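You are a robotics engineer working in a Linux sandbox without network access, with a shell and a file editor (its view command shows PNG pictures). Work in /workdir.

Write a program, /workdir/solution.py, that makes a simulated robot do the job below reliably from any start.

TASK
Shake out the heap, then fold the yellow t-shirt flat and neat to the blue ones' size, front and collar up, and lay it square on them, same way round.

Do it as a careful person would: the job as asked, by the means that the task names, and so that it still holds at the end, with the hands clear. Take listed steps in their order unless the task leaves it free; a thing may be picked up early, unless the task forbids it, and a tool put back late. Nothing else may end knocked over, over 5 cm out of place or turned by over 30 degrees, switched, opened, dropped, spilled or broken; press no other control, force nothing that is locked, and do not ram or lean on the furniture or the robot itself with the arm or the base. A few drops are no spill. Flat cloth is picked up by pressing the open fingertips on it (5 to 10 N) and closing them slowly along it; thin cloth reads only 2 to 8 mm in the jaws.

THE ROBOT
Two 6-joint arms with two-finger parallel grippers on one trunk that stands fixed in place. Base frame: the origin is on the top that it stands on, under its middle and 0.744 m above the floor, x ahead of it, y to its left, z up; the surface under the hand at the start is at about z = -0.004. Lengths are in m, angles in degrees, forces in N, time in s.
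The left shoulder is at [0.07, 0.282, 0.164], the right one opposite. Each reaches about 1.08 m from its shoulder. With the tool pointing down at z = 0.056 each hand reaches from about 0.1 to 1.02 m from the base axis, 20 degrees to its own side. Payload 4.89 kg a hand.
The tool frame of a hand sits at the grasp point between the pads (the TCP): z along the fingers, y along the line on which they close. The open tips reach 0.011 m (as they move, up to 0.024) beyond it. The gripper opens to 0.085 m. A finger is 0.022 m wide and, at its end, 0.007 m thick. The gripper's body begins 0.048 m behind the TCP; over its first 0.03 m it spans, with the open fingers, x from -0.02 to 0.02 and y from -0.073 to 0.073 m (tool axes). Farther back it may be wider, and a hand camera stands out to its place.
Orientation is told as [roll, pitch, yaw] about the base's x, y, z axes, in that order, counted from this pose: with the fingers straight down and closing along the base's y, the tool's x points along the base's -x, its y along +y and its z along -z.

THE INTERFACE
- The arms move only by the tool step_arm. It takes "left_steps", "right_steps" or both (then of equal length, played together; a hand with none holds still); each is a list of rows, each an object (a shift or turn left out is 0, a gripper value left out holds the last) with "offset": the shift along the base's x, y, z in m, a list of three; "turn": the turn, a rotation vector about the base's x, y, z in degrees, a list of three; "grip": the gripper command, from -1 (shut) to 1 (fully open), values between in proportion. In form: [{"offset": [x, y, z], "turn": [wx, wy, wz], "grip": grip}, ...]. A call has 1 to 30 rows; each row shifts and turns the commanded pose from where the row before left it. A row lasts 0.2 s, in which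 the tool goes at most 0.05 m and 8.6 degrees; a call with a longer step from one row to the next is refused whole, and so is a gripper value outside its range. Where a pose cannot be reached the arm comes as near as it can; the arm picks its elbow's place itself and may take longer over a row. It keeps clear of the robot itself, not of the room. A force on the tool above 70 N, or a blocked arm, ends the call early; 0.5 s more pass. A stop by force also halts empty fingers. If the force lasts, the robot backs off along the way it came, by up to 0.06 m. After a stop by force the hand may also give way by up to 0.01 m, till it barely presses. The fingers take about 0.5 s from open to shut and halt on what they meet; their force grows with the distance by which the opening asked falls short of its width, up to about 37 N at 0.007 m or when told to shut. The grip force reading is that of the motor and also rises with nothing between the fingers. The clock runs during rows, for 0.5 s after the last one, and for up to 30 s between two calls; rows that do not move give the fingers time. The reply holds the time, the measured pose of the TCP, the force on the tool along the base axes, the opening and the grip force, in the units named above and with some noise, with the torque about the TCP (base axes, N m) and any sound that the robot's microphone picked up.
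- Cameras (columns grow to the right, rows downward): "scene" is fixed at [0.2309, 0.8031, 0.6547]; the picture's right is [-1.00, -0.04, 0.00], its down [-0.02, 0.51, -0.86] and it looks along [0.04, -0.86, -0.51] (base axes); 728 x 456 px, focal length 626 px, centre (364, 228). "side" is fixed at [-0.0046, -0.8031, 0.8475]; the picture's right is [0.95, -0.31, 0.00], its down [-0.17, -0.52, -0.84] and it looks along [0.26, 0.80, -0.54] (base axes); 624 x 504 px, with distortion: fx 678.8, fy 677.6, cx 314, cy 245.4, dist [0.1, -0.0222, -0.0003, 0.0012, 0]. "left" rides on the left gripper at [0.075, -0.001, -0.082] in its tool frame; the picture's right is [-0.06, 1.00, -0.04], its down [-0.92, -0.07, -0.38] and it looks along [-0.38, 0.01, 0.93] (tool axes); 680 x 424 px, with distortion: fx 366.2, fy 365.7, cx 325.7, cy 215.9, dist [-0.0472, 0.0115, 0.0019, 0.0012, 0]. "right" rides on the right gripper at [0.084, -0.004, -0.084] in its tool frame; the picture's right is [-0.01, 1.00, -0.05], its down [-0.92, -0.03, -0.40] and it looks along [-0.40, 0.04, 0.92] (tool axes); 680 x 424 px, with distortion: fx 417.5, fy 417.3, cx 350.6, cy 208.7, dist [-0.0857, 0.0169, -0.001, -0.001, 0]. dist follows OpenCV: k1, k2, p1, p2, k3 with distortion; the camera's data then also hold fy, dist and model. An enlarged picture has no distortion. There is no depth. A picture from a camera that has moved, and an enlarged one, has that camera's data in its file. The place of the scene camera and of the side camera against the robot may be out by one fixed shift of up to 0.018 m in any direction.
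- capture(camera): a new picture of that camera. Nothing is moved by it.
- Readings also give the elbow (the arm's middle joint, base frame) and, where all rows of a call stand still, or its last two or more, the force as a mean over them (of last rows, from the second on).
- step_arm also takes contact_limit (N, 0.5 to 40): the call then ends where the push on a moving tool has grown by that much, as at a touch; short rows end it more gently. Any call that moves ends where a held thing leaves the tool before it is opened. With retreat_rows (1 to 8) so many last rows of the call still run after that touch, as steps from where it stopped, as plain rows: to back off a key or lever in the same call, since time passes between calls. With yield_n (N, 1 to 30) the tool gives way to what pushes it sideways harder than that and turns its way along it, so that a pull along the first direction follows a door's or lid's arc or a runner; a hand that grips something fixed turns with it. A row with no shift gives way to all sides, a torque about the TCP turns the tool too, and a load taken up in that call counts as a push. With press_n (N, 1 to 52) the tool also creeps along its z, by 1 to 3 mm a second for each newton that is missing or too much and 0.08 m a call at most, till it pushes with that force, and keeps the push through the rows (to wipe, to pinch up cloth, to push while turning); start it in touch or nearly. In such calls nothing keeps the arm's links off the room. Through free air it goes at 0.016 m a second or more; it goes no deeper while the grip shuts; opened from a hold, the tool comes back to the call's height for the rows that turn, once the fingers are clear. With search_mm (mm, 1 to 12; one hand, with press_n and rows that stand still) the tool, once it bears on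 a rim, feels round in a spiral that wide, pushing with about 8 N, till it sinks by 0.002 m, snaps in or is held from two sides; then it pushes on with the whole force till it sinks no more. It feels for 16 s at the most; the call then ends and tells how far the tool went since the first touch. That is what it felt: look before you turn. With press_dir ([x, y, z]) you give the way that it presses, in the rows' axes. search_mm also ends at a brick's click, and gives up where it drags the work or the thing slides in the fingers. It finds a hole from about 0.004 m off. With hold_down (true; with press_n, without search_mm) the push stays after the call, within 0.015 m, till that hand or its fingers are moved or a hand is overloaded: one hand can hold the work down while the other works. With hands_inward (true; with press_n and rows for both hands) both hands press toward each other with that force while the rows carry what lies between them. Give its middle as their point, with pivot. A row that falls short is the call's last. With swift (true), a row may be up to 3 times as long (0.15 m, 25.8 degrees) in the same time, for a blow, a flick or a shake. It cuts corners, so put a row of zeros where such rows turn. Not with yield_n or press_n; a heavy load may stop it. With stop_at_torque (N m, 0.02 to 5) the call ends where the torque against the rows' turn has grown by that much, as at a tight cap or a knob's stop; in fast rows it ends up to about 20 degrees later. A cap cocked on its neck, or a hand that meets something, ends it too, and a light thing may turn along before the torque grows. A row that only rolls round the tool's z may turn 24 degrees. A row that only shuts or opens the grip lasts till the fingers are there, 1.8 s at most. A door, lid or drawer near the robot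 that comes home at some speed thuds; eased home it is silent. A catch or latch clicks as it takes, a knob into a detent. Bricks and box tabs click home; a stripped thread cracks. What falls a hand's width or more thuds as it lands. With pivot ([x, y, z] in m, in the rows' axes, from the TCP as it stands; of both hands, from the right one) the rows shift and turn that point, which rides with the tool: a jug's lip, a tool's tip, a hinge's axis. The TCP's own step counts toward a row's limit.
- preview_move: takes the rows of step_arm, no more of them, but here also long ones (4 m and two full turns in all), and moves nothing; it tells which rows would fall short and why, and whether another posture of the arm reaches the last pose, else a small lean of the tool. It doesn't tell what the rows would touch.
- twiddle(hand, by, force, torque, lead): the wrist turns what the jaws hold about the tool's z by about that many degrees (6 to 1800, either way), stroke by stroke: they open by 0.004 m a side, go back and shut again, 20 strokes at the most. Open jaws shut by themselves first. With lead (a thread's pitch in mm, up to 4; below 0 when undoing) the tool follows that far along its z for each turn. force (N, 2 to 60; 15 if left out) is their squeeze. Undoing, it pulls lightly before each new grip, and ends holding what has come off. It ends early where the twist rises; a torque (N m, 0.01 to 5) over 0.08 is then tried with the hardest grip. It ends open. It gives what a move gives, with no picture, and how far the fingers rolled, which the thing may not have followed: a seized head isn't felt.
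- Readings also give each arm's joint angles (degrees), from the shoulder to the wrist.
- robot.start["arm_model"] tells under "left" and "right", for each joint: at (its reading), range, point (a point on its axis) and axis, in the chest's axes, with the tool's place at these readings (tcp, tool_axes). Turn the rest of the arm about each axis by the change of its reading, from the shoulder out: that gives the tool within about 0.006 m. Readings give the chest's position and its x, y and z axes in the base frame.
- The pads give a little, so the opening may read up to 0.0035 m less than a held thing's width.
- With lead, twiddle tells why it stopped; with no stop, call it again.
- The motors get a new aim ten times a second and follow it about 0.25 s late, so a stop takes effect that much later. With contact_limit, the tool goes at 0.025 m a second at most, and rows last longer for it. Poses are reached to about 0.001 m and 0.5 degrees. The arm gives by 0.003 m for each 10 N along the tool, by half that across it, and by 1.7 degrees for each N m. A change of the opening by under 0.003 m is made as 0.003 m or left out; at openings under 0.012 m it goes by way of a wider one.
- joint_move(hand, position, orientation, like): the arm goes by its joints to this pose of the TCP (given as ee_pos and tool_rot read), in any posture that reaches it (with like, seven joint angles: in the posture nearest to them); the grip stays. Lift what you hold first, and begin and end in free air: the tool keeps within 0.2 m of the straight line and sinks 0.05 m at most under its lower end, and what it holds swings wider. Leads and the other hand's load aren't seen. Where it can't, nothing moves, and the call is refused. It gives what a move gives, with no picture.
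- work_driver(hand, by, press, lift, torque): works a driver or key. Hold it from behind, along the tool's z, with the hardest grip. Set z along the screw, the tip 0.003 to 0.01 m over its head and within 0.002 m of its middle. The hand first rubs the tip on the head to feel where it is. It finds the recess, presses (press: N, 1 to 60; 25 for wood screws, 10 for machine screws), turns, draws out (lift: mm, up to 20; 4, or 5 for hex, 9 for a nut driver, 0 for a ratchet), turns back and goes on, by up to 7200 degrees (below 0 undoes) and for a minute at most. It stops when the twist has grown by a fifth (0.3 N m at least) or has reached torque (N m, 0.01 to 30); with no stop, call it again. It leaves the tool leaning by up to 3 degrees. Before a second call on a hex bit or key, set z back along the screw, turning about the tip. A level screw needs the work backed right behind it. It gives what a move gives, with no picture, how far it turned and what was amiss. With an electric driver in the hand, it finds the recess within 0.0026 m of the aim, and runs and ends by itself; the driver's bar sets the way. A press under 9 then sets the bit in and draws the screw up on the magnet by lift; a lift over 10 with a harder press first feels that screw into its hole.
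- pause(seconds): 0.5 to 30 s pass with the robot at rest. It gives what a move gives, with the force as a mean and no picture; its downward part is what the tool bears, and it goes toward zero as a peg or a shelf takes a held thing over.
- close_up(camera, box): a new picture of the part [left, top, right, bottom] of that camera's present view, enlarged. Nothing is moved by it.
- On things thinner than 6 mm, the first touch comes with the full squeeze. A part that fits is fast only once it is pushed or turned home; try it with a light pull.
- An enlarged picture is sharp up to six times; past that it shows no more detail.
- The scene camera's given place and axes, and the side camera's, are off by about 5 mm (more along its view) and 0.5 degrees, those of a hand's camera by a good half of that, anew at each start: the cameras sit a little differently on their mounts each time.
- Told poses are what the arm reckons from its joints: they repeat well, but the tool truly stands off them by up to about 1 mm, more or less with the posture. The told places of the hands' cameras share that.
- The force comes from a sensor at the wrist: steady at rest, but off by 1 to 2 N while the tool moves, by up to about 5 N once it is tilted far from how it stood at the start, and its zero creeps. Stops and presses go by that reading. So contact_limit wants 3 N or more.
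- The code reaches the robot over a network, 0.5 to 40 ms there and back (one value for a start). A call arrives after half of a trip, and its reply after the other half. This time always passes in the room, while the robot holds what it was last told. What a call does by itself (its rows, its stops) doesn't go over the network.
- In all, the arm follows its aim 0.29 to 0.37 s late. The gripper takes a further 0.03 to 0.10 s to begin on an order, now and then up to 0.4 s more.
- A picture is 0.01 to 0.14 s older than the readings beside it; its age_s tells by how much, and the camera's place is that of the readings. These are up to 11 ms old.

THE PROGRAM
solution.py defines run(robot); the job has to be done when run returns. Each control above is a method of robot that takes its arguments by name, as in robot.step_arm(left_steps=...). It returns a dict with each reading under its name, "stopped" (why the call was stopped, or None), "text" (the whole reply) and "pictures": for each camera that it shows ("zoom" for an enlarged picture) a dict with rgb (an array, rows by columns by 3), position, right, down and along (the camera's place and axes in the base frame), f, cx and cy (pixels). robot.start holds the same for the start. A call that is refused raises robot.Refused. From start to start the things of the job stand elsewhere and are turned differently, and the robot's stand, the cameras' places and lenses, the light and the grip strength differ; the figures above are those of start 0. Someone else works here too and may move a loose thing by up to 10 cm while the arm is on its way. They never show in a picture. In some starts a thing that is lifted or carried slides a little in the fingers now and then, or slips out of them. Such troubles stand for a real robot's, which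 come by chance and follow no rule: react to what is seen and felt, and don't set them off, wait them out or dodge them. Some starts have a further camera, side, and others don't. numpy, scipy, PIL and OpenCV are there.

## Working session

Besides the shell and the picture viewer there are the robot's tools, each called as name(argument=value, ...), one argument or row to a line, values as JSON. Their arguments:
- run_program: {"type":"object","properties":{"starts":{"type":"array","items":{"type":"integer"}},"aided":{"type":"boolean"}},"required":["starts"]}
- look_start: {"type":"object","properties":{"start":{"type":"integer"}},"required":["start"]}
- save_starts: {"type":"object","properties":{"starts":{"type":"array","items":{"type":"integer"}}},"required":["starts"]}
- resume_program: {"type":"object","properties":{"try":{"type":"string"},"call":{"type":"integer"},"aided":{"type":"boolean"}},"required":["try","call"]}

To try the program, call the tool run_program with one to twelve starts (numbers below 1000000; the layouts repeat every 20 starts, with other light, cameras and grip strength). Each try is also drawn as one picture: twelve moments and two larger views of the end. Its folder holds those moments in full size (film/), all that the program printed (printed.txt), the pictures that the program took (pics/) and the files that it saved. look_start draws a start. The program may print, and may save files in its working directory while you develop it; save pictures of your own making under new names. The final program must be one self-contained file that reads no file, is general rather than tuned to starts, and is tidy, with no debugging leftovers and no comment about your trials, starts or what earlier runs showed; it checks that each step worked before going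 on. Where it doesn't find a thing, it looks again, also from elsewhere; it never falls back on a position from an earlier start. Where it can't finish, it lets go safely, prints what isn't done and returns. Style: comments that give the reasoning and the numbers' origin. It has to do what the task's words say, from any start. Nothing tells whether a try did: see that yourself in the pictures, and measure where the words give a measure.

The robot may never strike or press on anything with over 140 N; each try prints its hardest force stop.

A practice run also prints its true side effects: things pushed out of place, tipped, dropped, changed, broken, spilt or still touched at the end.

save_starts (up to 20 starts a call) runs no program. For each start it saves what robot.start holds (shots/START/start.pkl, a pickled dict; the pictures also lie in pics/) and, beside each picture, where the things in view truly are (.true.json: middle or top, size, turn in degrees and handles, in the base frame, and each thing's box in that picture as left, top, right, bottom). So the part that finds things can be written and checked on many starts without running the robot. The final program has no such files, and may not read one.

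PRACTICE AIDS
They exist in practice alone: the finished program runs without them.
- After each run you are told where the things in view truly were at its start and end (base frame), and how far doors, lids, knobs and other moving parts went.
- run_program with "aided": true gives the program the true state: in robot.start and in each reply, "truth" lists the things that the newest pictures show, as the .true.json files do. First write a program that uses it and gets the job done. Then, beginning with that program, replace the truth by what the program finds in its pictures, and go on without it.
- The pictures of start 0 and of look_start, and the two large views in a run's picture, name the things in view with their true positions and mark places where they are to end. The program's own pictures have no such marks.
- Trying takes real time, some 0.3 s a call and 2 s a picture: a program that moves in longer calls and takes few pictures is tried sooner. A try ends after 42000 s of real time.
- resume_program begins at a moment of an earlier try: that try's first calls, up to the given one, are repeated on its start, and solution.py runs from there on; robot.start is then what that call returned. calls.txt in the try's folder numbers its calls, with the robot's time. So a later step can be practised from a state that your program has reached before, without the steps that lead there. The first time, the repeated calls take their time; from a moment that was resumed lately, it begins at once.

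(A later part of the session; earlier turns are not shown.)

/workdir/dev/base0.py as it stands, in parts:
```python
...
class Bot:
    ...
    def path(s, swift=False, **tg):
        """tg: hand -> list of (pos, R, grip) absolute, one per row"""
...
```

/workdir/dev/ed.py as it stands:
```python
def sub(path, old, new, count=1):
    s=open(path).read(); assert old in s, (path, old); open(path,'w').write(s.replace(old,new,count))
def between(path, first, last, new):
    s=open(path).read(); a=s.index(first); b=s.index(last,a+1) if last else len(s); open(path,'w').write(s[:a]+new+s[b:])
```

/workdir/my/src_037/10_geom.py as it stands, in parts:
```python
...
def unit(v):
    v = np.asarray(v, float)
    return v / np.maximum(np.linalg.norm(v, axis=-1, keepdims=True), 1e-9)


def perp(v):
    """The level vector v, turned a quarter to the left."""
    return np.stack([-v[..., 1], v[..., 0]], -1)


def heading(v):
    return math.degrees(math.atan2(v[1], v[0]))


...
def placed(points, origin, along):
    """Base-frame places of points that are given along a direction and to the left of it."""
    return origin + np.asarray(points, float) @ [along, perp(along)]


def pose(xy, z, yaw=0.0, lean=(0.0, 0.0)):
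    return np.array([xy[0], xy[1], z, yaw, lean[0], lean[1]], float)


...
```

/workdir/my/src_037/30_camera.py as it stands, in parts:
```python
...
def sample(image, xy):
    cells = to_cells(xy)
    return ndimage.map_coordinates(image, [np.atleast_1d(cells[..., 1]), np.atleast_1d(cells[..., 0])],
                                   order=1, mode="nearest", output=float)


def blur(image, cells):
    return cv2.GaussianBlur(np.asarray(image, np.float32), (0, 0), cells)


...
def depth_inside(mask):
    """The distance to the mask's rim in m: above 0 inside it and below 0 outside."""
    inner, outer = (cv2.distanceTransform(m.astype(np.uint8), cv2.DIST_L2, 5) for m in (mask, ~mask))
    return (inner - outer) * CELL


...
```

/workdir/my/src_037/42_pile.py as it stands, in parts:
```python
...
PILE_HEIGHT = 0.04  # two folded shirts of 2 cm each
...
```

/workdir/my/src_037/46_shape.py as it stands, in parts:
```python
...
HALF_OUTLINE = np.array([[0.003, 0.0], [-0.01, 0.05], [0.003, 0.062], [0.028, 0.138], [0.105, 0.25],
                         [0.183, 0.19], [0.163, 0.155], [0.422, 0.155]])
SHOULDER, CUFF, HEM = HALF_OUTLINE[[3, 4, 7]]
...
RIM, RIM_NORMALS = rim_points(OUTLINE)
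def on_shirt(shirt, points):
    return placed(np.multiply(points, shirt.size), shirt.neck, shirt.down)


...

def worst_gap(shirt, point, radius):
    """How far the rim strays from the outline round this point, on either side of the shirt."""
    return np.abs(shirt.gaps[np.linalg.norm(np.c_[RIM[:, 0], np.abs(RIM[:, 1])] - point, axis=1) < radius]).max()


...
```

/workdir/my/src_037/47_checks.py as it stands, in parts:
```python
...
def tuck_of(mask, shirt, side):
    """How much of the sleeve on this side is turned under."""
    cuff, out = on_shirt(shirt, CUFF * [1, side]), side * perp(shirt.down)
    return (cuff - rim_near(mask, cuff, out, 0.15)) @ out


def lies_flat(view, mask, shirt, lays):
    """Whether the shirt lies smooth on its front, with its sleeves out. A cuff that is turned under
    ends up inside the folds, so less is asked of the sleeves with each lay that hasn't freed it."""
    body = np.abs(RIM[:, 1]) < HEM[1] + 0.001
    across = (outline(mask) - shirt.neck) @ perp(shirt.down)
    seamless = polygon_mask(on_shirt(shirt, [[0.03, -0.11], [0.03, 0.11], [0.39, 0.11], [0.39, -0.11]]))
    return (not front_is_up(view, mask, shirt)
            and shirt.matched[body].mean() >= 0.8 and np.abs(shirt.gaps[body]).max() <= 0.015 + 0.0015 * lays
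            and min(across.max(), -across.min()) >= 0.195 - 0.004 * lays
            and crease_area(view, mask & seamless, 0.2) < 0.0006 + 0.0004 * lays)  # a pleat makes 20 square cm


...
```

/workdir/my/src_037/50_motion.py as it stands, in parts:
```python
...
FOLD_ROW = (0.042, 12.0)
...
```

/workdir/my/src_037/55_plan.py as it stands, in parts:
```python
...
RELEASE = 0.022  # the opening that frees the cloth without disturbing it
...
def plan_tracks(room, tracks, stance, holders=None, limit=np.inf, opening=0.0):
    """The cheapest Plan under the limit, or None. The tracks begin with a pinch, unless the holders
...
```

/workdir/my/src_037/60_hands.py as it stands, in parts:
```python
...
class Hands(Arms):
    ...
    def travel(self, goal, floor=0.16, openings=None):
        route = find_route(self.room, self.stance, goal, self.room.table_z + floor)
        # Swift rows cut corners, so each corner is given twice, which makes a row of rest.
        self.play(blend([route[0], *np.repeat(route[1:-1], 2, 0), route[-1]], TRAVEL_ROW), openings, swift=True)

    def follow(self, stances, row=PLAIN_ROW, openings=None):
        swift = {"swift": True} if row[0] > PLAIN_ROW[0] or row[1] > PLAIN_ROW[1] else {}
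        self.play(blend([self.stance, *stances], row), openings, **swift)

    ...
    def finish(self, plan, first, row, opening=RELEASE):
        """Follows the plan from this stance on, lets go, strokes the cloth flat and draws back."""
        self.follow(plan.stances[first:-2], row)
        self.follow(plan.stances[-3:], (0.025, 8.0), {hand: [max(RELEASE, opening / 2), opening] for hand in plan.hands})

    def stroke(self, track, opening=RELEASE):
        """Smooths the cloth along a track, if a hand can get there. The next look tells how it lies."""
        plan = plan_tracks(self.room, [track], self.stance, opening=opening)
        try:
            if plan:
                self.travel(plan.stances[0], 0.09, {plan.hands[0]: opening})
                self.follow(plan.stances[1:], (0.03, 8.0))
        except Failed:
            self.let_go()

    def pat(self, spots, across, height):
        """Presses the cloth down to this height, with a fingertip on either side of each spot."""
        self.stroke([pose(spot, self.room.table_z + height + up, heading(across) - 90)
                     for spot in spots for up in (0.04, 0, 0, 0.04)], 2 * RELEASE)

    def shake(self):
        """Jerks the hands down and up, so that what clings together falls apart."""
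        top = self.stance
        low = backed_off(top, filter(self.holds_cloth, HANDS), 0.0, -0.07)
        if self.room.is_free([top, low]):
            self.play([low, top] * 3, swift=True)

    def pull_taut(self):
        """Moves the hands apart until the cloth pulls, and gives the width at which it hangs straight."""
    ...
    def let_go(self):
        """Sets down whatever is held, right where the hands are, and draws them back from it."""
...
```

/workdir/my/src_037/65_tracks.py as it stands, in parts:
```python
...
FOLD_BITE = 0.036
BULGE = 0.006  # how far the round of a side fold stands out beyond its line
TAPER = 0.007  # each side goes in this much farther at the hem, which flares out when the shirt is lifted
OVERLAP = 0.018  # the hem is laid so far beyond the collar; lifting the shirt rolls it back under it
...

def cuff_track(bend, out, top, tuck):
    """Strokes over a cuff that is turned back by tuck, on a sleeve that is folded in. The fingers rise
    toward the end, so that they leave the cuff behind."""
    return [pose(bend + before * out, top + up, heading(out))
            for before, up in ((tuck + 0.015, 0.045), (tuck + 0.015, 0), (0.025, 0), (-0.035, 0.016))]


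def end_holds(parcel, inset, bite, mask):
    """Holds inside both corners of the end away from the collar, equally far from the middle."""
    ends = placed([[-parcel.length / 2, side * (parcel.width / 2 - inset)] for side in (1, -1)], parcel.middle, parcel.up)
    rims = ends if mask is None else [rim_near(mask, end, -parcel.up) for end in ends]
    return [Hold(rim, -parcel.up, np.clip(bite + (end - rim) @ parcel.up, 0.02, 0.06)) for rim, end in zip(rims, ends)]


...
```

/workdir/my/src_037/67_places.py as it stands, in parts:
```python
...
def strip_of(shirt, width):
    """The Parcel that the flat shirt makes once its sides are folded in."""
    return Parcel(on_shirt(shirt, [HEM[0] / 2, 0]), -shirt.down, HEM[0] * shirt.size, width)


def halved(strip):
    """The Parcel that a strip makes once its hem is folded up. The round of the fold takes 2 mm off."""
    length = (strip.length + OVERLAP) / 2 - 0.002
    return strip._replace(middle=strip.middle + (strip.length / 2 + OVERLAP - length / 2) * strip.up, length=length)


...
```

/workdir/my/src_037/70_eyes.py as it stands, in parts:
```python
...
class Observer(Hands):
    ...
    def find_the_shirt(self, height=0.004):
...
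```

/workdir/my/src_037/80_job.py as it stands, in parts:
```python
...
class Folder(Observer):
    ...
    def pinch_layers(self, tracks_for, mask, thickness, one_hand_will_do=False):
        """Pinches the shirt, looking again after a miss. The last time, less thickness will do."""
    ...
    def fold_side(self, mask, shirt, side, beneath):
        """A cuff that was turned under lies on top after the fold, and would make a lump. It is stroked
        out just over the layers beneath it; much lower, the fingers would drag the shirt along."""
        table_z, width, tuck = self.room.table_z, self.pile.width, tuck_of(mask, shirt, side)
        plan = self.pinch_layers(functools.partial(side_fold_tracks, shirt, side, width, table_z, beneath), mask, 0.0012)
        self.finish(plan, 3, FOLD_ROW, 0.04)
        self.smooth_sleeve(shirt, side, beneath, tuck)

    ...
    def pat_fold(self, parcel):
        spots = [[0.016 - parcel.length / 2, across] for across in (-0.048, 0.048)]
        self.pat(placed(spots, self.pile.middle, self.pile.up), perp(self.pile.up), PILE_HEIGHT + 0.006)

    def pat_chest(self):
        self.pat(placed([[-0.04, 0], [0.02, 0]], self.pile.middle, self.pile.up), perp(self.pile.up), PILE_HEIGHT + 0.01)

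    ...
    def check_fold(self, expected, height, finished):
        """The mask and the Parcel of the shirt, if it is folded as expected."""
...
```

```bash
cd /workdir && cat src/80_job.py; cat dev/build.sh dev/wrap.py dev/res.py dev/ed.py
```

```text
# ---------------------------------------------------------------------------- the job

class Folder(Observer):
    """Each step looks at the shirt, moves it once, and leaves it lying on the table."""

    def __init__(self, robot):
        super().__init__(robot)
        self.ranked, self.ranked_for = {}, None
        self.tried = []  # where the hands have gone for the shirt in vain since it was last lifted
        self.tolerance = 0.016  # for the folded shirt's size and place; it grows with each attempt

    def places(self, ranking):
        """A ranking of places takes some seconds, so it is kept while the pile stays where it is."""
        if self.ranked_for is None or np.linalg.norm(self.ranked_for - self.pile.middle) > 0.02:
            self.ranked, self.ranked_for = {}, self.pile.middle
        if ranking not in self.ranked:
            self.ranked[ranking] = ranking(self.room, self.stance, self.pile)
        return self.ranked[ranking]

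    def best_laying(self, options, hanging, holders=None):
        """Of the options (cost, holds, end, ahead), the one that costs least with its plan."""
        best, bound = (None, None), np.inf
        for option in sorted(options, key=lambda one: one[0])[:120]:
            if option[0] < bound - 1:
                tracks = laying_tracks(option[1], hanging, *option[2:], self.room.table_z)
                plan = plan_tracks(self.room, tracks[:, -4:] if holders else tracks, self.stance, holders, bound - option[0])
                if plan:
                    best, bound = (plan, option[1:]), option[0] + plan.cost
        return best

    def take_up(self, options, hanging, floor):
        """Pinches the shirt for the best of the options; gives that and its plan, or two Nones.
        Where a pinch has missed, it bites deeper the next time; after that, the place is left alone."""
        def tries(hold):
            return sum(np.linalg.norm(hold.rim - rim) < 0.03 for rim in self.tried)

        options = [(cost, [hold._replace(bite=hold.bite + 0.012 * tries(hold)) for hold in holds], end, ahead)
                   for cost, holds, end, ahead in options if max(map(tries, holds)) < 2]
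        plan, option = self.best_laying(options, hanging)
        if plan:
            self.tried += [hold.rim for hold in option[0]]
            if not self.pinch(plan, floor):
                raise Missed
            self.tried = []
        return plan, option

    def shake_and_lay(self, options, hanging, floor=0.11):
        """Takes the shirt up, shakes it and lays it down. Gives the way it was drawn, or None if
        none of the options can be reached."""
        plan, option = self.take_up(options, hanging, floor)
        if plan is None:
            return None
        holds, end, ahead = option
        self.shirt_area = np.vstack([self.shirt_area, end])
        self.follow(plan.stances[3:-4], CARRY_ROW)
        if len(holds) == 2:
            tracks = laying_tracks(holds, hanging, end, ahead, self.room.table_z, self.pull_taut())
            taut = plan_tracks(self.room, tracks[:, -4:], self.stance, plan.hands)
            if taut and self.room.is_free([self.stance, taut.stances[0]]):
                plan = taut
            self.follow(plan.stances[-5:-4])
        self.shake()
        self.finish(plan, -4, LAY_ROW)
        side = 0.24 if len(holds) == 2 else 0.08
        self.shirt_area = placed([[0.02, side], [0.02, -side], [-hanging, side], [-hanging, -side]], end, ahead)
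        return ahead

    def draw_out(self, mask, drawn, bite):
        """Hangs the shirt up by one tip and lays it in a line. What hung lowest, and so lies last,
        is a hem corner or a cuff; that tip is the one to take the next time."""
        tips, pile = tips_of(mask), depth_inside(polygon_mask(corners_of(self.pile)))
        last = min((rim @ drawn for rim, _, _ in tips), default=0.0)
        # A little chance keeps the shirt from landing again and again where the next step fails.
        places = [place._replace(cost=place.cost + RANDOM.uniform(0, 3)) for place in self.places(line_places)[:8]]
        options = []
        for rim, out, angle in tips:
            on_pile = sample(pile, rim - bite * out)[0] > 0  # then the fingers stay clear of the blue cloth
            holds = [Hold(rim, out, bite, (PILE_HEIGHT + 0.005) * on_pile)]
            cost = angle / 10 + 100 * (rim @ drawn - last) + 20 * on_pile
            options += [(cost + place.cost, holds, place.origin, place.along) for place in places]
        return self.shake_and_lay(options, LINE_LENGTH, 0.16)

    def spread_by_ends(self, mask, drawn):
        """Stretches the shirt between the two ends of its line. It then hangs flat but for one fold."""
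        tips = sorted(tips_of(mask), key=lambda tip: tip[0] @ drawn)
        if np.linalg.norm(tips[0][0] - tips[-1][0]) < 0.43:
            return None
        holds = [Hold(rim, unit(out + sign * drawn), BITE) for (rim, out, _), sign in ((tips[0], -1), (tips[-1], 1))]
        options = [(place.cost - 2 * perp(place.along) @ unit(pair[0].rim - pair[1].rim), pair, place.origin, place.along)
                   for pair in (holds, holds[::-1]) for place in self.places(spread_places)]
        return self.shake_and_lay(options, SPREAD_LENGTH)

    def lay_flat(self, view, mask, shirt, by_hem, direct):
        """Hangs the shirt up by its hem or its shoulders. Lays it directly on its front where it can be
        folded, or else turned as far as possible toward that place."""
        sign = 1 if by_hem else -1
        holds = []
        for side in (sign, -sign):  # the first is on the left, seen from the shirt's middle
            across = side * perp(shirt.down)
            if by_hem:
                point = rim_near(mask, on_shirt(shirt, (HEM - [0.035, 0]) * [1, side]), across)
                point, out = point - 0.02 * across + 0.03 * shirt.down, shirt.down
            else:
                point, out = on_shirt(shirt, SHOULDER * [1, side]), unit(0.4 * across - shirt.down)
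            holds.append(Hold(rim_near(mask, point, out), out, BITE))
        if front_is_up(view, mask, shirt):
            holds.reverse()
        held = HEM[0] * shirt.size - BITE if by_hem else SHOULDER[0] + BITE
        hanging = held + 0.01 if by_hem else HEM[0] * shirt.size - held
        final = self.places(folding_places)
        choices = [(place.cost, 1, place) for place in final] if direct else [
            (place.cost - 30 * face * place.along @ final[0].along, face, place)
            for place in self.places(flat_places) for face in (1, -1)]
        return self.shake_and_lay([(cost, holds[::face], place.origin + held * place.along, sign * place.along)
                                   for cost, face, place in choices], hanging)

    def ready_to_fold(self, view, mask, shirt, lays):
        moves = folding_moves(shirt, self.pile, self.room.table_z, mask) if lies_flat(view, mask, shirt, lays) else []
        if lays >= 3:  # the pile may stand where only one hand fits over it
            del moves[1:2]
        return bool(moves) and all(plan_tracks(self.room, tracks, self.stance) for tracks in moves)

    def shake_out(self):
        """Works the shirt from any state to lying flat on its front; gives its mask and its shape."""
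        drawn = self.free_the_hands()  # the way that the shirt was last laid
        hung, lays = int(drawn.any()), 0  # how often in a row it was laid by one hand, or flat
        hem_first = True  # the two ends take turns, since a twist stays in the end that is held
        for _ in range(20):
            view, mask = self.find_the_shirt()
            shirt, laid = fit_shirt(mask), None
            # A crumpled shirt covers under half of its 0.145 square metres, and its rim follows the
            # outline for less than 0.7 m, by chance.
            known = area_of(mask) > 0.075 and shirt.matched.sum() > 68
            if known and self.ready_to_fold(view, mask, shirt, lays):
                return mask, shirt
            # One that stays narrow is twisted, and has to be hung up by a corner again.
            hopeful = known and lays < (6 if area_of(mask) > 0.12 else 2)
            try:
                for direct, by_hem in itertools.product((True, False), (hem_first, not hem_first)):
                    if hopeful and worst_gap(shirt, HEM if by_hem else SHOULDER, 0.06) < 0.03:
                        laid = self.lay_flat(view, mask, shirt, by_hem, direct)
                    if laid is not None:
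                        hem_first = not by_hem
                        break
                lays = 0 if laid is None else lays + 1
                if laid is None and hung >= 2:
                    laid = self.spread_by_ends(mask, drawn)
                drawn = self.draw_out(mask, drawn, BITE if drawn.any() else 0.04) if laid is None else laid
                hung = hung + 1 if laid is None else 0
            except Missed:
                continue
            if drawn is None:
                self.tried = []
                raise Failed("no tip of the shirt can be caught")
        raise Failed("the shirt doesn't come to lie flat")

    def free_the_hands(self):
        """If the shirt has slipped from one hand, the other lays it in a line. Else it is set down."""
        holders = [hand for hand in HANDS if self.holds_cloth(hand)]
        now = by_hand(self.stance)[holders[0]] if len(holders) == 1 else None
        if now is not None and now[2] > 0.08:
            hold = Hold(now[:2], direction(now[3] + 90), BITE)
            options = [(place.cost, [hold], place.origin, place.along) for place in self.places(line_places)]
            plan, option = self.best_laying(options, LINE_LENGTH, holders)
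            if plan:
                self.travel(plan.stances[0], 0.4)
                self.finish(plan, 1, LAY_ROW)
                self.shirt_area = np.array([option[1], option[1] - LINE_LENGTH * option[2]])
                return option[2]
        self.let_go()
        return np.zeros(2)

    def pinch_layers(self, tracks_for, mask, thickness, one_hand_will_do=False):
        """Pinches the shirt, looking again after a miss. The last time, less thickness will do."""
        for least in (thickness, thickness, thickness / 3):
            tracks = tracks_for(mask)
            plan = plan_near(self.room, tracks, self.stance)
            if one_hand_will_do and not plan:
                plan = plan_near(self.room, [np.mean(tracks, 0)], self.stance)
            if not plan:
                raise Failed("the hands can't reach the shirt where it lies")
            if self.pinch(plan, thickness=least):
                return plan
            mask = self.find_the_shirt(0.007)[1]
        raise Failed("the fingers don't catch the cloth")

    def fold_side(self, mask, shirt, side, beneath):
        """A cuff that was turned under lies on top after the fold, and would make a lump. It is stroked
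        out just over the layers beneath it; much lower, the fingers would drag the shirt along."""
        table_z, width, tuck = self.room.table_z, self.pile.width, tuck_of(mask, shirt, side)
        plan = self.pinch_layers(functools.partial(side_fold_tracks, shirt, side, width, table_z, beneath), mask, 0.0012)
        self.finish(plan, 3, FOLD_ROW, 0.04)
        self.smooth_sleeve(shirt, side, beneath, tuck)

    def smooth_sleeve(self, shirt, side, beneath, tuck, stroke=True):
        out = side * perp(shirt.down)
        bend = on_shirt(shirt, [CUFF[0], 0]) + (self.pile.width - 2 * BULGE - CUFF[1] * shirt.size + tuck) * out
        if tuck > 0.018 and stroke:
            self.stroke(cuff_track(bend, out, self.room.table_z + beneath + 0.014, tuck))
            bend = bend - 0.4 * tuck * out
        self.pat(bend + np.array([[-0.02, 0.015], [0.015, 0.015], [0.025, 0.045]]) @ [shirt.down, out], shirt.down, 0.002 + beneath / 3)

    def crease_sides(self, strip):
        for side in (1, -1):
            spots = [[share * strip.length, side * (strip.width / 2 - 0.012)] for share in (-0.4, -0.16, 0.1, 0.34)]
            self.pat(placed(spots[::side], strip.middle, strip.up), strip.up, 0.001)

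    def pat_fold(self, parcel):
        spots = [[0.016 - parcel.length / 2, across] for across in (-0.048, 0.048)]
        self.pat(placed(spots, self.pile.middle, self.pile.up), perp(self.pile.up), PILE_HEIGHT + 0.006)

    def pat_chest(self):
        self.pat(placed([[-0.04, 0], [0.02, 0]], self.pile.middle, self.pile.up), perp(self.pile.up), PILE_HEIGHT + 0.01)

    def fold(self, mask, shirt):
        """Both sides go in over the back, then the hem goes up to the collar. Two layers of cloth
        read at least 1.5 mm in the jaws, and four layers 2.1 mm."""
        self.tolerance += 0.002  # so that the shirt gets onto the pile in the end, even if not at its best
        first = max((1, -1), key=functools.partial(tuck_of, mask, shirt))
        self.fold_side(mask, shirt, first, 0.0)
        self.fold_side(self.find_the_shirt(0.007)[1], shirt, -first, 0.009)  # onto the first sleeve
        mask, strip = self.check_fold(strip_of(shirt, self.pile.width), 0.007, finished=False)
        self.crease_sides(strip)
        mask, strip = self.check_fold(strip, 0.005, finished=False)
        plan = self.pinch_layers(functools.partial(half_fold_tracks, strip, self.room.table_z), mask, 0.0021)
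        self.finish(plan, 3, FOLD_ROW)
        return self.check_fold(halved(strip), 0.012, finished=True)

    def check_fold(self, expected, height, finished):
        """The mask and the Parcel of the shirt, if it is folded as expected."""
        def look():
            view, mask = self.find_the_shirt(height)
            return mask, folded_square(view, mask, expected, self.tolerance, finished)

        self.shirt_area = corners_of(expected) + 0.02 * expected.up  # from that side, the hem's shadow shows
        return self.insist(look, 2)

    def stack(self, mask, parcel):
        """Carries the folded shirt onto the pile. Its eight layers read 5 mm or more in the jaws, which
        open wide at the end so that they spread the fold out again."""
        self.find_the_pile()
        tracks_for = functools.partial(stacking_tracks, parcel, self.pile, self.room.table_z)
        plan = self.pinch_layers(tracks_for, mask, 0.005, one_hand_will_do=True)
        self.follow(plan.stances[3:7], FOLD_ROW)
        self.finish(plan, 7, (0.03, 8.3), 0.06)
        self.shirt_area = corners_of(self.pile)
        self.pat_fold(parcel)
        self.pat_chest()

    def insist(self, step, attempts, until=np.inf):
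        """Repeats a step that fails, so often at most, and not after that time on the robot's clock."""
        for left in reversed(range(attempts)):
            try:
                return step()
            except Failed as failure:
                if not left or self.reading["time_s"] > until:
                    raise
                print("Trying again:", failure)

    def fold_and_check(self):
        self.insist(lambda: self.stack(*self.fold(*self.shake_out())), 10, 1400)
        tolerance = min(self.tolerance, 0.022)  # the task allows 2.5 cm, and the cameras may be out by 3 mm
        self.insist(lambda: check_on_pile(*self.find_the_shirt(PILE_HEIGHT + 0.02), self.pile, tolerance), 2)

    def work(self):
        """Once through takes about 200 s. A shirt that lies badly on the pile is only taken off again
        while there is ample time to get it back there."""
        self.insist(self.survey, 3, 300)
        self.insist(self.fold_and_check, 3, 800)


def run(robot):
    folder = Folder(robot)
    try:
        folder.work()
    except Failed as failure:
        print("Not done: the shirt doesn't lie neatly folded on the pile:", failure)
        with contextlib.suppress(Failed):
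            folder.let_go()
cd /workdir && cat src/*.py dev/proxy.py dev/wrap.py "$@" > solution.py && python3 -c "import ast;ast.parse(open('/workdir/solution.py').read())"

# ---- development wrapper: logs and keeps what the program saw
import traceback
_run = run
def _short(x):
    if isinstance(x, np.ndarray): return np.round(x, 3).tolist() if x.size < 13 else f'<{x.shape}>'
    if isinstance(x, (float, np.floating)): return round(float(x), 3)
    if isinstance(x, (tuple, list)): return [_short(y) for y in x] if len(x) < 8 else f'<{len(x)}>'
    return x if isinstance(x, (int, str, bool, type(None), np.bool_)) else type(x).__name__
def run(robot):
    robot = Proxy(robot); G = globals(); state = {}
    def traced(owner, name, tag=False):
        f = G[name] if owner is None else getattr(owner, name)
        def g(*a, **k):
            t = time.process_time()
            if tag: robot.tag = name; robot.log('>>', name, *[_short(x) for x in a[1:] if not isinstance(x, View) and not (isinstance(x, np.ndarray) and x.size > 12)])
            try: r = f(*a, **k)
            except Exception as e: robot.log('!!', name, repr(e)); raise
            robot.log('==', name, _short(r), f'cpu {time.process_time() - t:.1f}'); return r
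        G.__setitem__(name, g) if owner is None else setattr(owner, name, g)
    for n in TRACE_F: traced(None, n)
    for n in TRACE_M: traced(Folder, n)
    for n in TRACE_T: traced(Folder, n, True)
    old = Folder.search
    def search(self, what, *a):
        v, m = old(self, what, *a); state['self'] = self
        with open(f'seen_{robot.n:03d}_{what.split()[1]}_{robot.tag}.pkl', 'wb') as f:
            pickle.dump(dict(pic=v.picture, hand=v.hand, poses=v.poses, height=self.room.table_z + a[-1], mask=np.packbits(m), truth=dict(robot.truth), stance=self.stance, pile=self.pile and tuple(self.pile),
                             room=(self.room.wall_normal, self.room.wall_distance, self.room.left_edge, self.room.table_z)), f)
        if robot.last['time_s'] - robot.start['time_s'] > SIM_LIMIT or os.path.exists('/workdir/STOP'): raise KeyboardInterrupt
        return v, m
    Folder.search = search
    for n, cams in SNAPS.items():
        def mk(f, n=n, cams=cams):
            def g(self, *a, **k):
                try: return f(self, *a, **k)
                finally: robot.snap(n, *cams)
            return g
        setattr(Folder, n, mk(getattr(Folder, n)))
    follow = Folder.follow
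    def follow2(self, *a, **k):
        follow(self, *a, **k)
        if robot.tag == 'stack' and robot.truth and (self.holds_cloth('left') or len(a) > 2): robot.snap('stage', 'right', 'side')
    if STAGES: Folder.follow = follow2
    if ONCE:
        def work(self):
            self.insist(self.survey, 3, 300)
            self.fold_and_check()
        Folder.work = work
    try:
        G.get('dev_run', _run)(robot)
        if 'dev_run' not in G and 'oblique' in G: oblique(state['self'], robot, state['self'].pile.middle, 0.04, 'obl')
    except KeyboardInterrupt: robot.log('TIME LIMIT')
    except Exception: robot.log('EXC', traceback.format_exc())
    robot.log('END')
TRACE_F = ['shift_between', 'find_collar', 'fit_pile', 'crease_area', 'folded_square', 'check_on_pile']
TRACE_M = ['best_laying', 'pull_taut', 'ready_to_fold', 'pinch']
TRACE_T = ['calibrate', 'draw_out', 'spread_by_ends', 'lay_flat', 'free_the_hands', 'fold', 'stack']
SNAPS = {}
SIM_LIMIT = 480
ONCE = True
STAGES = False

import glob
def setup(robot, tr, call):
    f = [f for f in sorted(glob.glob(f'/workdir/runs/{tr}/seen_*yellow*')) if int(f.split('seen_')[1][:3]) <= call][-1]; d = pickle.load(open(f, 'rb'))
    robot.last = robot.pause(seconds=0.5); robot.start = dict(robot.last, pictures={h: robot.capture(h)['pictures'][h] for h in HANDS})
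    robot.start['pictures'].update({c: 1 for c in ('scene', 'side') if c in pickle.load(open(f'/workdir/runs/{tr}/start.pkl', 'rb')).get('pictures', {})})
    b = Folder(robot); b.room = Room(*d['room'][:2]); b.room.left_edge, b.room.table_z = d['room'][2:]; b.pile = Parcel(*d['pile'])
    b.room.space = depth_inside(b.room.table() & ~FEET & ~polygon_mask(corners_of(b.pile)))
    b.shirt_area = outline(np.unpackbits(d['mask'])[:MAP_XY[..., 0].size].reshape(MAP_XY.shape[:2]) > 0)
    return b
def oblique(b, robot, xy, z, tag, n=2):
    """low views of a place, for judging the thickness"""
    done = []
    for a in (0, 90, 180, 270, 45, 135, 225, 315):
        for hand in HANDS[::-1]:
            if a in done or len(done) >= n: continue
            t = np.array([*xy, z]); d = direction(heading(b.pile.up) + a)
            p = b.cameras[hand].aimed(np.array([t + [*(0.24 * d), 0.17]]), t, [wrap(heading(-d))])
            if b.room.arm_clearance(hand, p)[1][0] < 0.015: continue
            st = with_idle_hand(b.room, hand, p, b.stance, 0.15)
            if st is None: continue
            b.travel(st[0], 0.16, {hand: FULL_OPEN}); robot.snap(tag, hand); done.append(a)
def sub(path, old, new, count=1):
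    s=open(path).read(); assert old in s, (path, old); open(path,'w').write(s.replace(old,new,count))
def between(path, first, last, new):
    s=open(path).read(); a=s.index(first); b=s.index(last,a+1) if last else len(s); open(path,'w').write(s[:a]+new+s[b:])
```

```bash
cd /workdir && cat dev/t77.py; cat dev/lib.py; cat dev/proxy.py; cat dev/t38.py; cat dev/t68.py; cat dev/ends.py; ls runs | tail -30
```

```text
exec(open('/workdir/dev/t59.py').read().split("if __name__=='__main__':\n  T")[0])
R=[];T=[]
for run in sys.argv[1:]:
    for S in seqs(run):
        v,m,d=load_seen(S[0]); s=fit_shirt(m)
        if 'shirt' not in d['truth']: continue
        n0=(np.array(d['truth']['shirt']['neck'][:2])-s.neck)@perp(s.down)
        depth=blur(depth_inside(m),1.0); ys=np.arange(-0.085,0.086,0.005); col=np.c_[np.interp(np.abs(ys),HALF_OUTLINE[:4,1],HALF_OUTLINE[:4,0]),ys]
        sh=np.arange(-0.02,0.021,0.001)
        g=sample(depth,on_shirt(s,col+sh[:,None,None]*[0,1]))
        A=np.c_[ys*0+1,ys]; B=np.c_[ys*0+1,ys,ys**2]
        e=[sh[((g-g@M@np.linalg.pinv(M))**2).sum(1).argmin()] for M in (A[:,:1],A,B)]
        R.append(1000*np.r_[n0,e])
        xs=np.arange(-0.04,0.06,0.001); yy=np.arange(-0.12,0.12,0.001); xy=placed(np.stack(np.meshgrid(xs,yy,indexing='ij'),-1),s.neck,s.down)
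        im=cv2.remap(v.picture['rgb'],project(v.picture,np.dstack([xy,np.full(xy.shape[:2],d['height'])])).astype(np.float32),None,cv2.INTER_CUBIC); im=np.clip(im*(150/np.median(im[...,1])),0,255).astype(np.uint8)
        im[np.abs(sample(depth,xy))<0.0005]=(255,0,0); cv2.line(im,(120,0),(120,15),(0,255,0)); cv2.line(im,(120+round(n0*1000),10),(120+round(n0*1000),60),(0,0,255)); cv2.putText(im,f'{run[-3:]} {n0*1000:.0f} {e[1]*1000:.0f}',(3,95),0,0.45,(255,255,255),1); T.append(im)
R=np.array(R); print(len(R),R.std(0),(R[:,1:]-R[:,:1]).mean(0),(R[:,1:]-R[:,:1]).std(0),np.corrcoef(R.T)[0],(0.7*R[:,1:]-R[:,:1]).std(0)); grid(T,7)
import glob, pickle, json, sys, time, os
for _f in sorted(glob.glob('/workdir/src/*.py')):
    exec(compile(open(_f).read(), _f, 'exec'))
sys.path.insert(0,'/workdir/dev')
from caps import grid
np.set_printoptions(precision=3, suppress=True, linewidth=200)
def pose_from(p, rpy):
    R = Rotation.from_euler('xyz', rpy, degrees=True); z = R.apply(UP)
    lean = unit(z[:2]) * math.degrees(math.acos(min(1, z[2])))
    rest = Rotation.from_rotvec([-lean[1], lean[0], 0], degrees=True).inv() * R
    return pose(p, p[2], rest.as_rotvec(degrees=True)[2], lean)
def poses_of(r): return {h: pose_from(r[h+'_ee_pos'], r[h+'_tool_rot']) for h in HANDS}
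WALLS=[(-10,.709),(14,.621),(7.5,.741),(14.5,.669),(11,.629),(-2.5,.739),(-5.5,.703),(4,.729),(32,.563),(4.5,.703),(-2,.725),(9,.737),(8,.707),(-4.5,.739),(0,.663),(-8,.715),(-12.5,.663),(-10,.721),(3,.711),(-5,.651)]
import re
def start_of(f): return int(re.search(r'start(\d+)',f)[1])
def load_view(f, z=0.0):
    d=pickle.load(open(f,'rb')); hand='left' if '_left_' in f else 'right'
    return View(d['pic'],hand,poses_of(d['last']),z), d
def crop(im, box=(0.05,0.75,-0.2,0.6)):
    (c0,r0),(c1,r1)=np.round(to_cells([[box[0],box[2]],[box[1],box[3]]])).astype(int); return im[r0:r1,c0:c1]
def gray(a,lo,hi): return np.repeat((np.clip((a-lo)/(hi-lo),0,1)*255).astype(np.uint8)[...,None],3,-1)
def table_of(f,v):
    a,dist=WALLS[start_of(f)%20]; n=direction(a)
    t=(MAP_XY@n<dist-0.012)&(MAP_XY[...,0]>-0.06)&(MAP_XY[...,1]>-0.55)&(np.linalg.norm(MAP_XY,axis=-1)>0.07)
    for h in HANDS: t&=np.abs(MAP_XY-BASE[h][:2]).max(-1)>0.108
    e=find_table_edge([v],[a+90])
    if e[2]>0.05: t&=MAP_XY@e[0]<e[1]-0.012
    return t&v.seen,perp(n)
def shirt_of(f,z=0.0):
    v,d=load_view(f,z); t,g=table_of(f,v); p=find_blue(v,t); p=grow(largest_part(p),0) if grow(p,-12).any() else p&False
    return v,d,find_shirt(v,t&~grow(p,3),g),p
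def sub(path, old, new, count=1):
    s=open(path).read(); assert old in s, (path, old); open(path,'w').write(s.replace(old,new,count))

import os, pickle, time
def start_no(): return int(os.getcwd().split('start')[-1].split('_')[0])
class Proxy:
    def __init__(s, r):
        s.r = r; s.start = r.start; s.Refused = r.Refused; s.t0 = time.time(); s.n = 0; s.f = open('log.txt', 'w'); s.last = r.start; s.tag = ''
        s.truth = {}; s.note(r.start)
        pickle.dump(r.start, open('start.pkl', 'wb'))
    def note(s, r):
        tr = r.get('truth') or []
        for t in tr:
            if 'yellow' in t['name']: s.truth['shirt'] = t
        bl = sorted([t for t in tr if 'blue' in t['name']], key=lambda t: -t['top_z'])
        if bl: s.truth['pile'] = bl[0]
    def log(s, *a): print(f'[{time.time()-s.t0:5.0f} {s.last["time_s"]:6.1f} #{s.n}]', *a, flush=True, file=s.f)
    def step_arm(s, **kw):
        r = s.last = s.r.step_arm(**kw); s.n += 1
        n = len(kw.get('left_steps') or kw.get('right_steps'))
        extra = [l for l in r['text'].split('\n') if not l.startswith(('time_s', 'left_', 'right_', 'chest', 'left joints', 'right joints'))]
        s.log(f'  {n}r', *[f'{k}={v}' for k, v in kw.items() if 'steps' not in k], *[f"{h[0]}:{r[h+'_ee_pos']} F{r[h+'_ft_force']} o{r[h+'_opening']*1000:.1f}".replace(', ', ',') for h in HANDS], *extra)
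        return r
    def preview_move(s, **kw):
        s.n += 1; return s.r.preview_move(**kw)
    def pause(s, **kw):
        s.n += 1; s.last = s.r.pause(**kw); return s.last
    def capture(s, camera):
        r = s.r.capture(camera=camera); s.n += 1; s.note(r)
        with open(f'cap_{s.n:03d}_{camera}_{s.tag}.pkl', 'wb') as f: pickle.dump({'pic': r['pictures'][camera], 'truth': r.get('truth'), 'last': {k: v for k, v in s.last.items() if k != 'pictures'}}, f)
        t = s.truth.get('shirt')
        s.log('  cap', camera, s.tag, *([t['own_corners'], t['neck'], t['lies_open'], t['top_z']] if t and r.get('truth') else []))
        return r
    def snap(s, tag, *cams):
        old, s.tag = s.tag, tag
        for c in cams or ('scene', 'side'):
            if c in s.start['pictures'] or c in HANDS or not s.start['pictures']: s.capture(c)
        s.tag = old
    def close_up(s, camera, box):
        r = s.r.close_up(camera=camera, box=box); s.n += 1
        with open(f'cap_{s.n:03d}_{camera}_zoom{s.tag}.pkl', 'wb') as f: pickle.dump({'pic': r['pictures']['zoom'], 'truth': r.get('truth'), 'last': {k: v for k, v in s.last.items() if k != 'pictures'}}, f)
        s.log('  zoom', camera, box, r['pictures']['zoom']['rgb'].shape)
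        return r
exec(open('/workdir/dev/seen.py').read().split("if __name__")[0])
for run in sorted(sys.argv[1:]):
    for f in [f for f in sorted(glob.glob(f'{run}/seen_*yellow_stack*')) if pickle.load(open(f,'rb'))['height']>0.03]:
        v,m,d=load_seen(f); P=Parcel(*d['pile']); top=fit_parcel(m,P.up); t=d['truth'].get('shirt')
        try: check_on_pile(v,m,P,0.018); r='ok'
        except Failed as e: r=str(e)
        print(f[5:25],f"neck {1000*(find_collar(v,m,top)-P.middle)@perp(P.up):.0f} true {1000*(t['neck'][:2]-P.middle)@perp(P.up) if t else 0:.0f} crease",*[f'{1e4*crease_area(v,m,k):.1f}' for k in (0.1,0.15,0.25)],r)
# strip, parcel and the end, each in its own frame (the end mirrored so that the sides match)
exec(open('/workdir/dev/t59.py').read().split("if __name__=='__main__':\n  T")[0])
def tile(f,o,up,box,xr,txt,mirror=False,S=900):
    v,m,d=load_seen(f); xs=np.arange(xr[1],xr[0],-1/S); ys=np.arange(0.125,-0.125,-1/S)*(-1 if mirror else 1)
    xy=placed(np.stack(np.meshgrid(xs,ys,indexing='ij'),-1),o,up)
    im=cv2.remap(v.picture['rgb'],project(v.picture,np.dstack([xy,np.full(xy.shape[:2],d['height'])])).astype(np.float32),None,cv2.INTER_CUBIC)
    im=np.clip(im*(150/np.median(im[...,1])),0,255).astype(np.uint8); A=np.array([up,perp(up)]).T
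    px=lambda p: np.round((((np.asarray(p)[...,:2]-o)@A-[xs[0],ys[0]])/[xs[1]-xs[0],ys[1]-ys[0]])[...,::-1]).astype(np.int32)
    cv2.polylines(im,[px(corners_of(box))],True,(0,0,255)); t=d['truth'].get('shirt')
    if t:
        for p,col in zip(t['own_corners']+[t['neck']],[(255,0,0),(255,0,255),(0,200,0),(0,255,255),(0,0,255)]): cv2.circle(im,tuple(map(int,px(p))),4,col,1)
    cv2.putText(im,txt,(3,12),0,0.45,(255,255,255),1); return im
T=[]
for run in sys.argv[1:]:
    F=sorted(glob.glob(f'{run}/seen_*yellow*'))
    for S in seqs(run):
        A=[(f,area_of(load_seen(f)[1])) for f in S]; st=[f for f,a in A if 0.055<a<0.088][-1:]; pa=[f for f,a in A if a<0.055][-1:]
        nxt=[f for f in itertools.takewhile(lambda f:'_stack' in f,F[F.index(S[-1])+1:]) if pickle.load(open(f,'rb'))['height']>0.03]
        if not(st and pa and nxt): continue
        s=fit_shirt(load_seen(S[0])[1]); P=Parcel(*load_seen(nxt[0])[2]['pile']); p=fit_parcel(load_seen(pa[0])[1],-s.down)
        T.append(np.hstack([tile(st[0],p.middle,p.up,p,(-0.14,0.14),str(start_of(run))),tile(pa[0],p.middle,p.up,p,(-0.14,0.14),''),tile(nxt[0],P.middle,P.up,P,(-0.14,0.14),'',True)]))
grid(T,2)
# final views of a batch: top view with pile outline + oblique views
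exec(open('/workdir/dev/seen.py').read().split("if __name__")[0])
T=[]
for run in sorted(sys.argv[1:]):
    F=[f for f in sorted(glob.glob(f'{run}/seen_*yellow_stack*')) if pickle.load(open(f,'rb'))['height']>0.03]
    for f in F:
        v,m,d=load_seen(f); P=Parcel(*d['pile']); n=380; R=0.16; g=(np.arange(n)+0.5)/n*2*R-R
        xy=placed(np.stack(np.meshgrid(-g,-g,indexing='ij'),-1),P.middle,P.up)
        im=cv2.remap(v.picture['rgb'],project(v.picture,np.dstack([xy,np.full((n,n),d['height'])])).astype(np.float32),None,cv2.INTER_CUBIC)
        A=np.array([P.up,perp(P.up)]).T; rel=lambda x:(np.asarray(x)[...,:2]-P.middle)@A
        px=lambda p: np.round((R-rel(p))/(2*R)*n)[...,::-1].astype(np.int32)
        cv2.polylines(im,[px(corners_of(P))],True,(0,0,255))
        for p in px(outline(m))[::2]: cv2.circle(im,tuple(map(int,p)),0,(255,0,0),-1)
        p=fit_parcel(m,P.up); t=d['truth'].get('shirt'); b=d['truth'].get('pile')
        pr=np.median((print_of(v,m)-p.middle-p.length/2*p.up)@A,0)
        print(f[5:27],'mid',rel(p.middle),'turn',round(wrap(heading(p.up)-heading(P.up)),1),'dsize',np.array([p.length-P.length,p.width-P.width]),'corner',np.abs((corners_of(p)-corners_of(P))@A).max().round(3),'fill',round(area_of(m)/p.length/p.width,2),'print',pr,*(['thick',round(t['top_z']-b['top_z'],3),'neck',rel(t['neck']),'hem',rel(t['own_corners'][:2])[:,0],'cen',rel(t['centre'])-rel(b['centre'])] if t and b else []))
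        cv2.putText(im,f[9:27],(3,12),0,0.45,(255,255,255),1); T.append(im)
        O=sorted(glob.glob(f'{run}/cap_*obl.pkl')) if f==F[-1] else []
        if O: 
            o=[cv2.resize(pickle.load(open(x,'rb'))['pic']['rgb'][::-1,::-1][100:,20:-20],(380,190),interpolation=cv2.INTER_AREA) for x in O]; T.append(np.vstack(o))
grid(T,4)
032_start121
033_start121
034_start121
035_start127
036_start140
036_start141
036_start142
036_start143
036_start144
036_start145
036_start146
036_start148
036_start152
036_start154
036_start157
036_start159
037_start161
037_start168
037_start169
037_start171
037_start175
037_start178
037_start184
037_start185
037_start187
037_start190
037_start193
037_start196
038_start169
039_start169
```

```bash
cd /workdir && diff -rq src my/src_037; cat > /tmp/e1.py <<'EOF'
import sys; sys.path.insert(0,'/workdir/dev')
from ed import *
# 1. no cuff stroke
between('src/60_hands.py','    def stroke(self','    def shake(self','''    def pat(self, spots, across, height):
        """Presses the cloth down to this height, with a fingertip on either side of each spot, if a
        hand can get there. The next look tells how it lies."""
        track = [pose(spot, self.room.table_z + height + up, heading(across) - 90) for spot in spots for up in (0.04, 0, 0, 0.04)]
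        plan = plan_tracks(self.room, [track], self.stance, opening=2 * RELEASE)
        try:
            if plan:
                self.travel(plan.stances[0], 0.09, {plan.hands[0]: 2 * RELEASE})
                self.follow(plan.stances[1:], (0.03, 8.0))
        except Failed:
            self.let_go()

''')
between('src/65_tracks.py','def cuff_track','def end_holds','')
sub('src/65_tracks.py','BULGE = 0.006','BULGE = 0.0075')
sub('src/65_tracks.py','TAPER = 0.007','TAPER = 0.008')
between('src/80_job.py','    def fold_side(self','    def check_fold(self','''    def fold_side(self, mask, shirt, side, beneath):
        """A cuff that was turned under lies on top after the fold. Its bend would make a lump, so it is patted flat."""
        table_z, width, tuck = self.room.table_z, self.pile.width, tuck_of(mask, shirt, side)
        plan = self.pinch_layers(functools.partial(side_fold_tracks, shirt, side, width, table_z, beneath), mask, 0.0012)
        self.finish(plan, 3, FOLD_ROW, 0.04)
        if tuck > 0.018:
            out = side * perp(shirt.down)
            bend = on_shirt(shirt, [CUFF[0], 0]) + (width - 2 * BULGE - CUFF[1] * shirt.size + tuck) * out
            spots = bend + np.array([[-0.02, 0.015], [0.015, 0.015], [0.025, 0.045]]) @ [shirt.down, out]
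            self.pat(spots, shirt.down, 0.002 + beneath / 3)

    def fold(self, mask, shirt):
        """Both sides go in over the back, then the hem goes up to the collar. Two layers of cloth
        read at least 1.5 mm in the jaws, and four layers 2.1 mm."""
        self.tolerance += 0.002  # so that the shirt gets onto the pile in the end, even if not at its best
        shirt = centred_on_collar(mask, shirt)
        first = max((1, -1), key=functools.partial(tuck_of, mask, shirt))
        self.fold_side(mask, shirt, first, 0.0)
        self.fold_side(self.find_the_shirt(0.007)[1], shirt, -first, 0.009)  # onto the first sleeve
        mask, strip = self.check_fold(strip_of(shirt, self.pile.width), 0.007, finished=False)
        plan = self.pinch_layers(functools.partial(half_fold_tracks, strip, self.room.table_z), mask, 0.0021)
        self.finish(plan, 3, FOLD_ROW)
        return self.check_fold(halved(strip), 0.012, finished=True)

''')
sub('src/80_job.py','''        self.pat_fold(parcel)
        self.pat_chest()
''','''        # The fingers leave two humps in the fold, and air stays under the chest.
        middle, up, humps = self.pile.middle, self.pile.up, 0.016 - parcel.length / 2
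        self.pat(placed([[humps, -0.048], [humps, 0.048]], middle, up), perp(up), PILE_HEIGHT + 0.006)
        self.pat(placed([[-0.04, 0], [0.02, 0]], middle, up), perp(up), PILE_HEIGHT + 0.01)
''')
# 3. centre on the collar
sub('src/46_shape.py','def worst_gap','''def centred_on_collar(mask, shirt):
    """The shirt, turned about its hem until its middle line runs through the notch that the neck makes
    in the rim. The fit of the whole outline may miss that by a centimetre."""
    across, shifts = np.arange(-0.085, 0.086, 0.005), np.arange(-0.02, 0.021, 0.001)
    collar = np.c_[np.interp(np.abs(across), HALF_OUTLINE[:4, 1], HALF_OUTLINE[:4, 0]), across]
    gaps = sample(blur(depth_inside(mask), 1.0), on_shirt(shirt, collar + shifts[:, None, None] * [0, 1]))
    neck = on_shirt(shirt, [0, shifts[np.polyfit(across, gaps.T, 1, full=True)[1].argmin()]])
    return shirt._replace(neck=neck, down=unit(on_shirt(shirt, [HEM[0], 0]) - neck))


def worst_gap''')
# 5. flanks may lean on the pile
sub('src/47_checks.py','''    body = np.abs(RIM[:, 1]) < HEM[1] + 0.001
''','''    body = np.abs(RIM[:, 1]) < HEM[1] + 0.001
    ends = (np.abs(RIM[:, 1]) < SHOULDER[1]) | (RIM[:, 0] > HEM[0] - 0.05)  # a flank may lean on the pile
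''')
sub('src/47_checks.py','np.abs(shirt.gaps[body]).max()','np.abs(shirt.gaps[ends]).max()')
EOF
python3 /tmp/e1.py; sed -n '/def shake_out/,/def free_the_hands/p' src/80_job.py; cat dev/t70.py; cat dev/t59.py | head -30
```

```text
    def shake_out(self):
        """Works the shirt from any state to lying flat on its front; gives its mask and its shape."""
        drawn = self.free_the_hands()  # the way that the shirt was last laid
        hung, lays = int(drawn.any()), 0  # how often in a row it was laid by one hand, or flat
        hem_first = True  # the two ends take turns, since a twist stays in the end that is held
        for _ in range(20):
            view, mask = self.find_the_shirt()
            shirt, laid = fit_shirt(mask), None
            # A crumpled shirt covers under half of its 0.145 square metres, and its rim follows the
            # outline for less than 0.7 m, by chance.
            known = area_of(mask) > 0.075 and shirt.matched.sum() > 68
            if known and self.ready_to_fold(view, mask, shirt, lays):
                return mask, shirt
            # One that stays narrow is twisted, and has to be hung up by a corner again.
            hopeful = known and lays < (6 if area_of(mask) > 0.12 else 2)
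            try:
                for direct, by_hem in itertools.product((True, False), (hem_first, not hem_first)):
                    if hopeful and worst_gap(shirt, HEM if by_hem else SHOULDER, 0.06) < 0.03:
                        laid = self.lay_flat(view, mask, shirt, by_hem, direct)
                    if laid is not None:
                        hem_first = not by_hem
                        break
                lays = 0 if laid is None else lays + 1
                if laid is None and hung >= 2:
                    laid = self.spread_by_ends(mask, drawn)
                drawn = self.draw_out(mask, drawn, BITE if drawn.any() else 0.04) if laid is None else laid
                hung = hung + 1 if laid is None else 0
            except Missed:
                continue
            if drawn is None:
                self.tried = []
                raise Failed("no tip of the shirt can be caught")
        raise Failed("the shirt doesn't come to lie flat")

    def free_the_hands(self):
# what stacking does: all in the pile's frame (left positive), mm
exec(open('/workdir/dev/t59.py').read().split("if __name__=='__main__':\n  T")[0])
def edges(m,P,xs):
    L=(MAP_XY[m]-P.middle)@np.array([P.up,perp(P.up)]).T
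    return np.array([[f(L[np.abs(L[:,0]-x)<0.006,1]) for f in (np.max,np.min)] for x in xs]), np.percentile([L[np.abs(L[:,1]-y)<0.004,0].min() for y in np.linspace(-0.05,0.05,9)],50), L[:,0].max()
R=[]; num=lambda f:int(f.split('seen_')[1][:3])
for run in sys.argv[1:]:
    F=sorted(glob.glob(f'{run}/seen_*yellow*')); log=open(run+'/log.txt').read().split('\n')
    for S in seqs(run):
        A=[(f,area_of(load_seen(f)[1])) for f in S]; pa=[f for f,a in A if a<0.055][-1:]
        nxt=[f for f in itertools.takewhile(lambda f:'_stack' in f,F[F.index(S[-1])+1:]) if pickle.load(open(f,'rb'))['height']>0.03]
        if not(pa and nxt): continue
        _,m0,d0=load_seen(S[0]); s=fit_shirt(m0); _,m1,d1=load_seen(pa[0]); _,m2,d2=load_seen(nxt[0]); P=Parcel(*d2['pile']); p=fit_parcel(m1,-s.down)
        first=max((1,-1),key=functools.partial(tuck_of,m0,s))
        def loc(d,P,sg): t=d['truth']['shirt']; return 1000*(np.array(t['own_corners'][:2]+[t['neck']])[:,:2]-P.middle)@np.array([P.up,sg*perp(P.up)]).T
        a,b=loc(d1,p,-1),loc(d2,P,1); e,lo,hi=edges(m2,P,(-0.08,0,0.07)); e=1000*e
        rows=[l for l in log if re.search(r'#(\d+)\]   \d+r',l) and num(pa[0])<int(re.search(r'#(\d+)',l)[1])<num(nxt[0])]
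        held=[l for l in rows if all(1<float(x)<18 for x in re.findall(r' o([\d.]+)',l))]; pos=lambda l:np.array([eval(x) for x in re.findall(r'[lr]:(\[.*?\])',l)])
        q0,q1=pos(held[-3]),pos(held[-1])
        h0=1000*(q0[:,:2]-p.middle)@-perp(p.up); h1=1000*(q1[:,:2]-P.middle)@perp(P.up)
        r=[first,wrap(heading(P.up)-heading(-p.up)),1000*(p.width-P.width),a[2,1],b[2,1]-a[2,1],a[:2,1].mean(),b[:2,1].mean()-a[:2,1].mean(),np.ptp(a[:,1][:2]),np.ptp(b[:2,1]),*(e[:,0]-e[:,1]-1000*P.width),*e.mean(1),1000*(lo+P.length/2),1000*(hi-P.length/2),b[2,0]-500*P.length,b[:2,0].mean()-500*P.length,*h0,*h1]
        R.append(r); print(run[-3:],' '.join(f'{x:5.0f}' for x in r))
print('   ',' '.join(f'{x:>5}' for x in 'first turn dW neck0 dneck hem0 dhem gap0 gap1 Wfold Wmid Wcol mfold mmid mcol lo hi neckx hemx l0 r0 l1 r1'.split()))
print('avg',' '.join(f'{x:5.0f}' for x in np.mean(R,0))); print('std',' '.join(f'{x:5.0f}' for x in np.std(R,0)))
# the last fold sequence of each run, in the flat shirt's frame
exec(open('/workdir/dev/seen.py').read().split("if __name__")[0])
def frame_draw(v,m,d,o,al,W,txt,S=640):
    xs=np.arange(-0.05,0.47,1/S); ys=np.arange(-0.27,0.27,1/S)
    xy=placed(np.stack(np.meshgrid(xs,ys,indexing='ij'),-1),o,al)
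    im=cv2.remap(v.picture['rgb'],project(v.picture,np.dstack([xy,np.full(xy.shape[:2],d['height'])])).astype(np.float32),None,cv2.INTER_CUBIC)
    im=np.clip(im*(150/np.median(im[...,1])),0,255).astype(np.uint8)
    A=np.array([al,perp(al)]).T; px=lambda p: np.round((((np.asarray(p)[...,:2]-o)@A-[xs[0],ys[0]])*S)[...,::-1]).astype(np.int32)
    cv2.polylines(im,[px(placed([[0,W/2],[0.43,W/2],[0.43,-W/2],[0,-W/2]],o,al))],True,(0,0,255))
    t=d['truth'].get('shirt')
    if t:
        for p,col in zip(t['own_corners']+[t['neck']],[(255,0,0),(255,0,255),(0,200,0),(0,255,255),(0,0,255)]): cv2.circle(im,tuple(map(int,px(p))),4,col,1)
    cv2.putText(im,txt,(3,12),0,0.45,(255,255,255),1); return im
def seqs(run):
    F=sorted(glob.glob(f'{run}/seen_*yellow*')); num=lambda f:int(f.split('seen_')[1][:3])
    for l in open(run+'/log.txt'):
        if '>> fold ' in l:
            n=int(re.search(r'#(\d+)',l)[1]); i=max(k for k,f in enumerate(F) if num(f)<=n); yield [F[i]]+list(itertools.takewhile(lambda f:'_fold' in f,F[i+1:]))
if __name__=='__main__':
  T=[]
  for run in sys.argv[1:]:
    for S in seqs(run):
        if len(S)<3: continue
        v,m,d=load_seen(S[0]); s=fit_shirt(m)
        for k,f in enumerate(S[:3]+S[-1:]):
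            im=frame_draw(*load_seen(f),s.neck,s.down,d['pile'][3],''); im=np.ascontiguousarray(im[:,80:-80] if k>1 else im); cv2.putText(im,re.sub(r'.*start|seen_|_yellow.*','',f),(3,12),0,0.45,(255,255,255),1); T.append(im)
  R=[np.hstack(T[i:i+4]) for i in range(0,len(T),4)]; grid(R,2)
```

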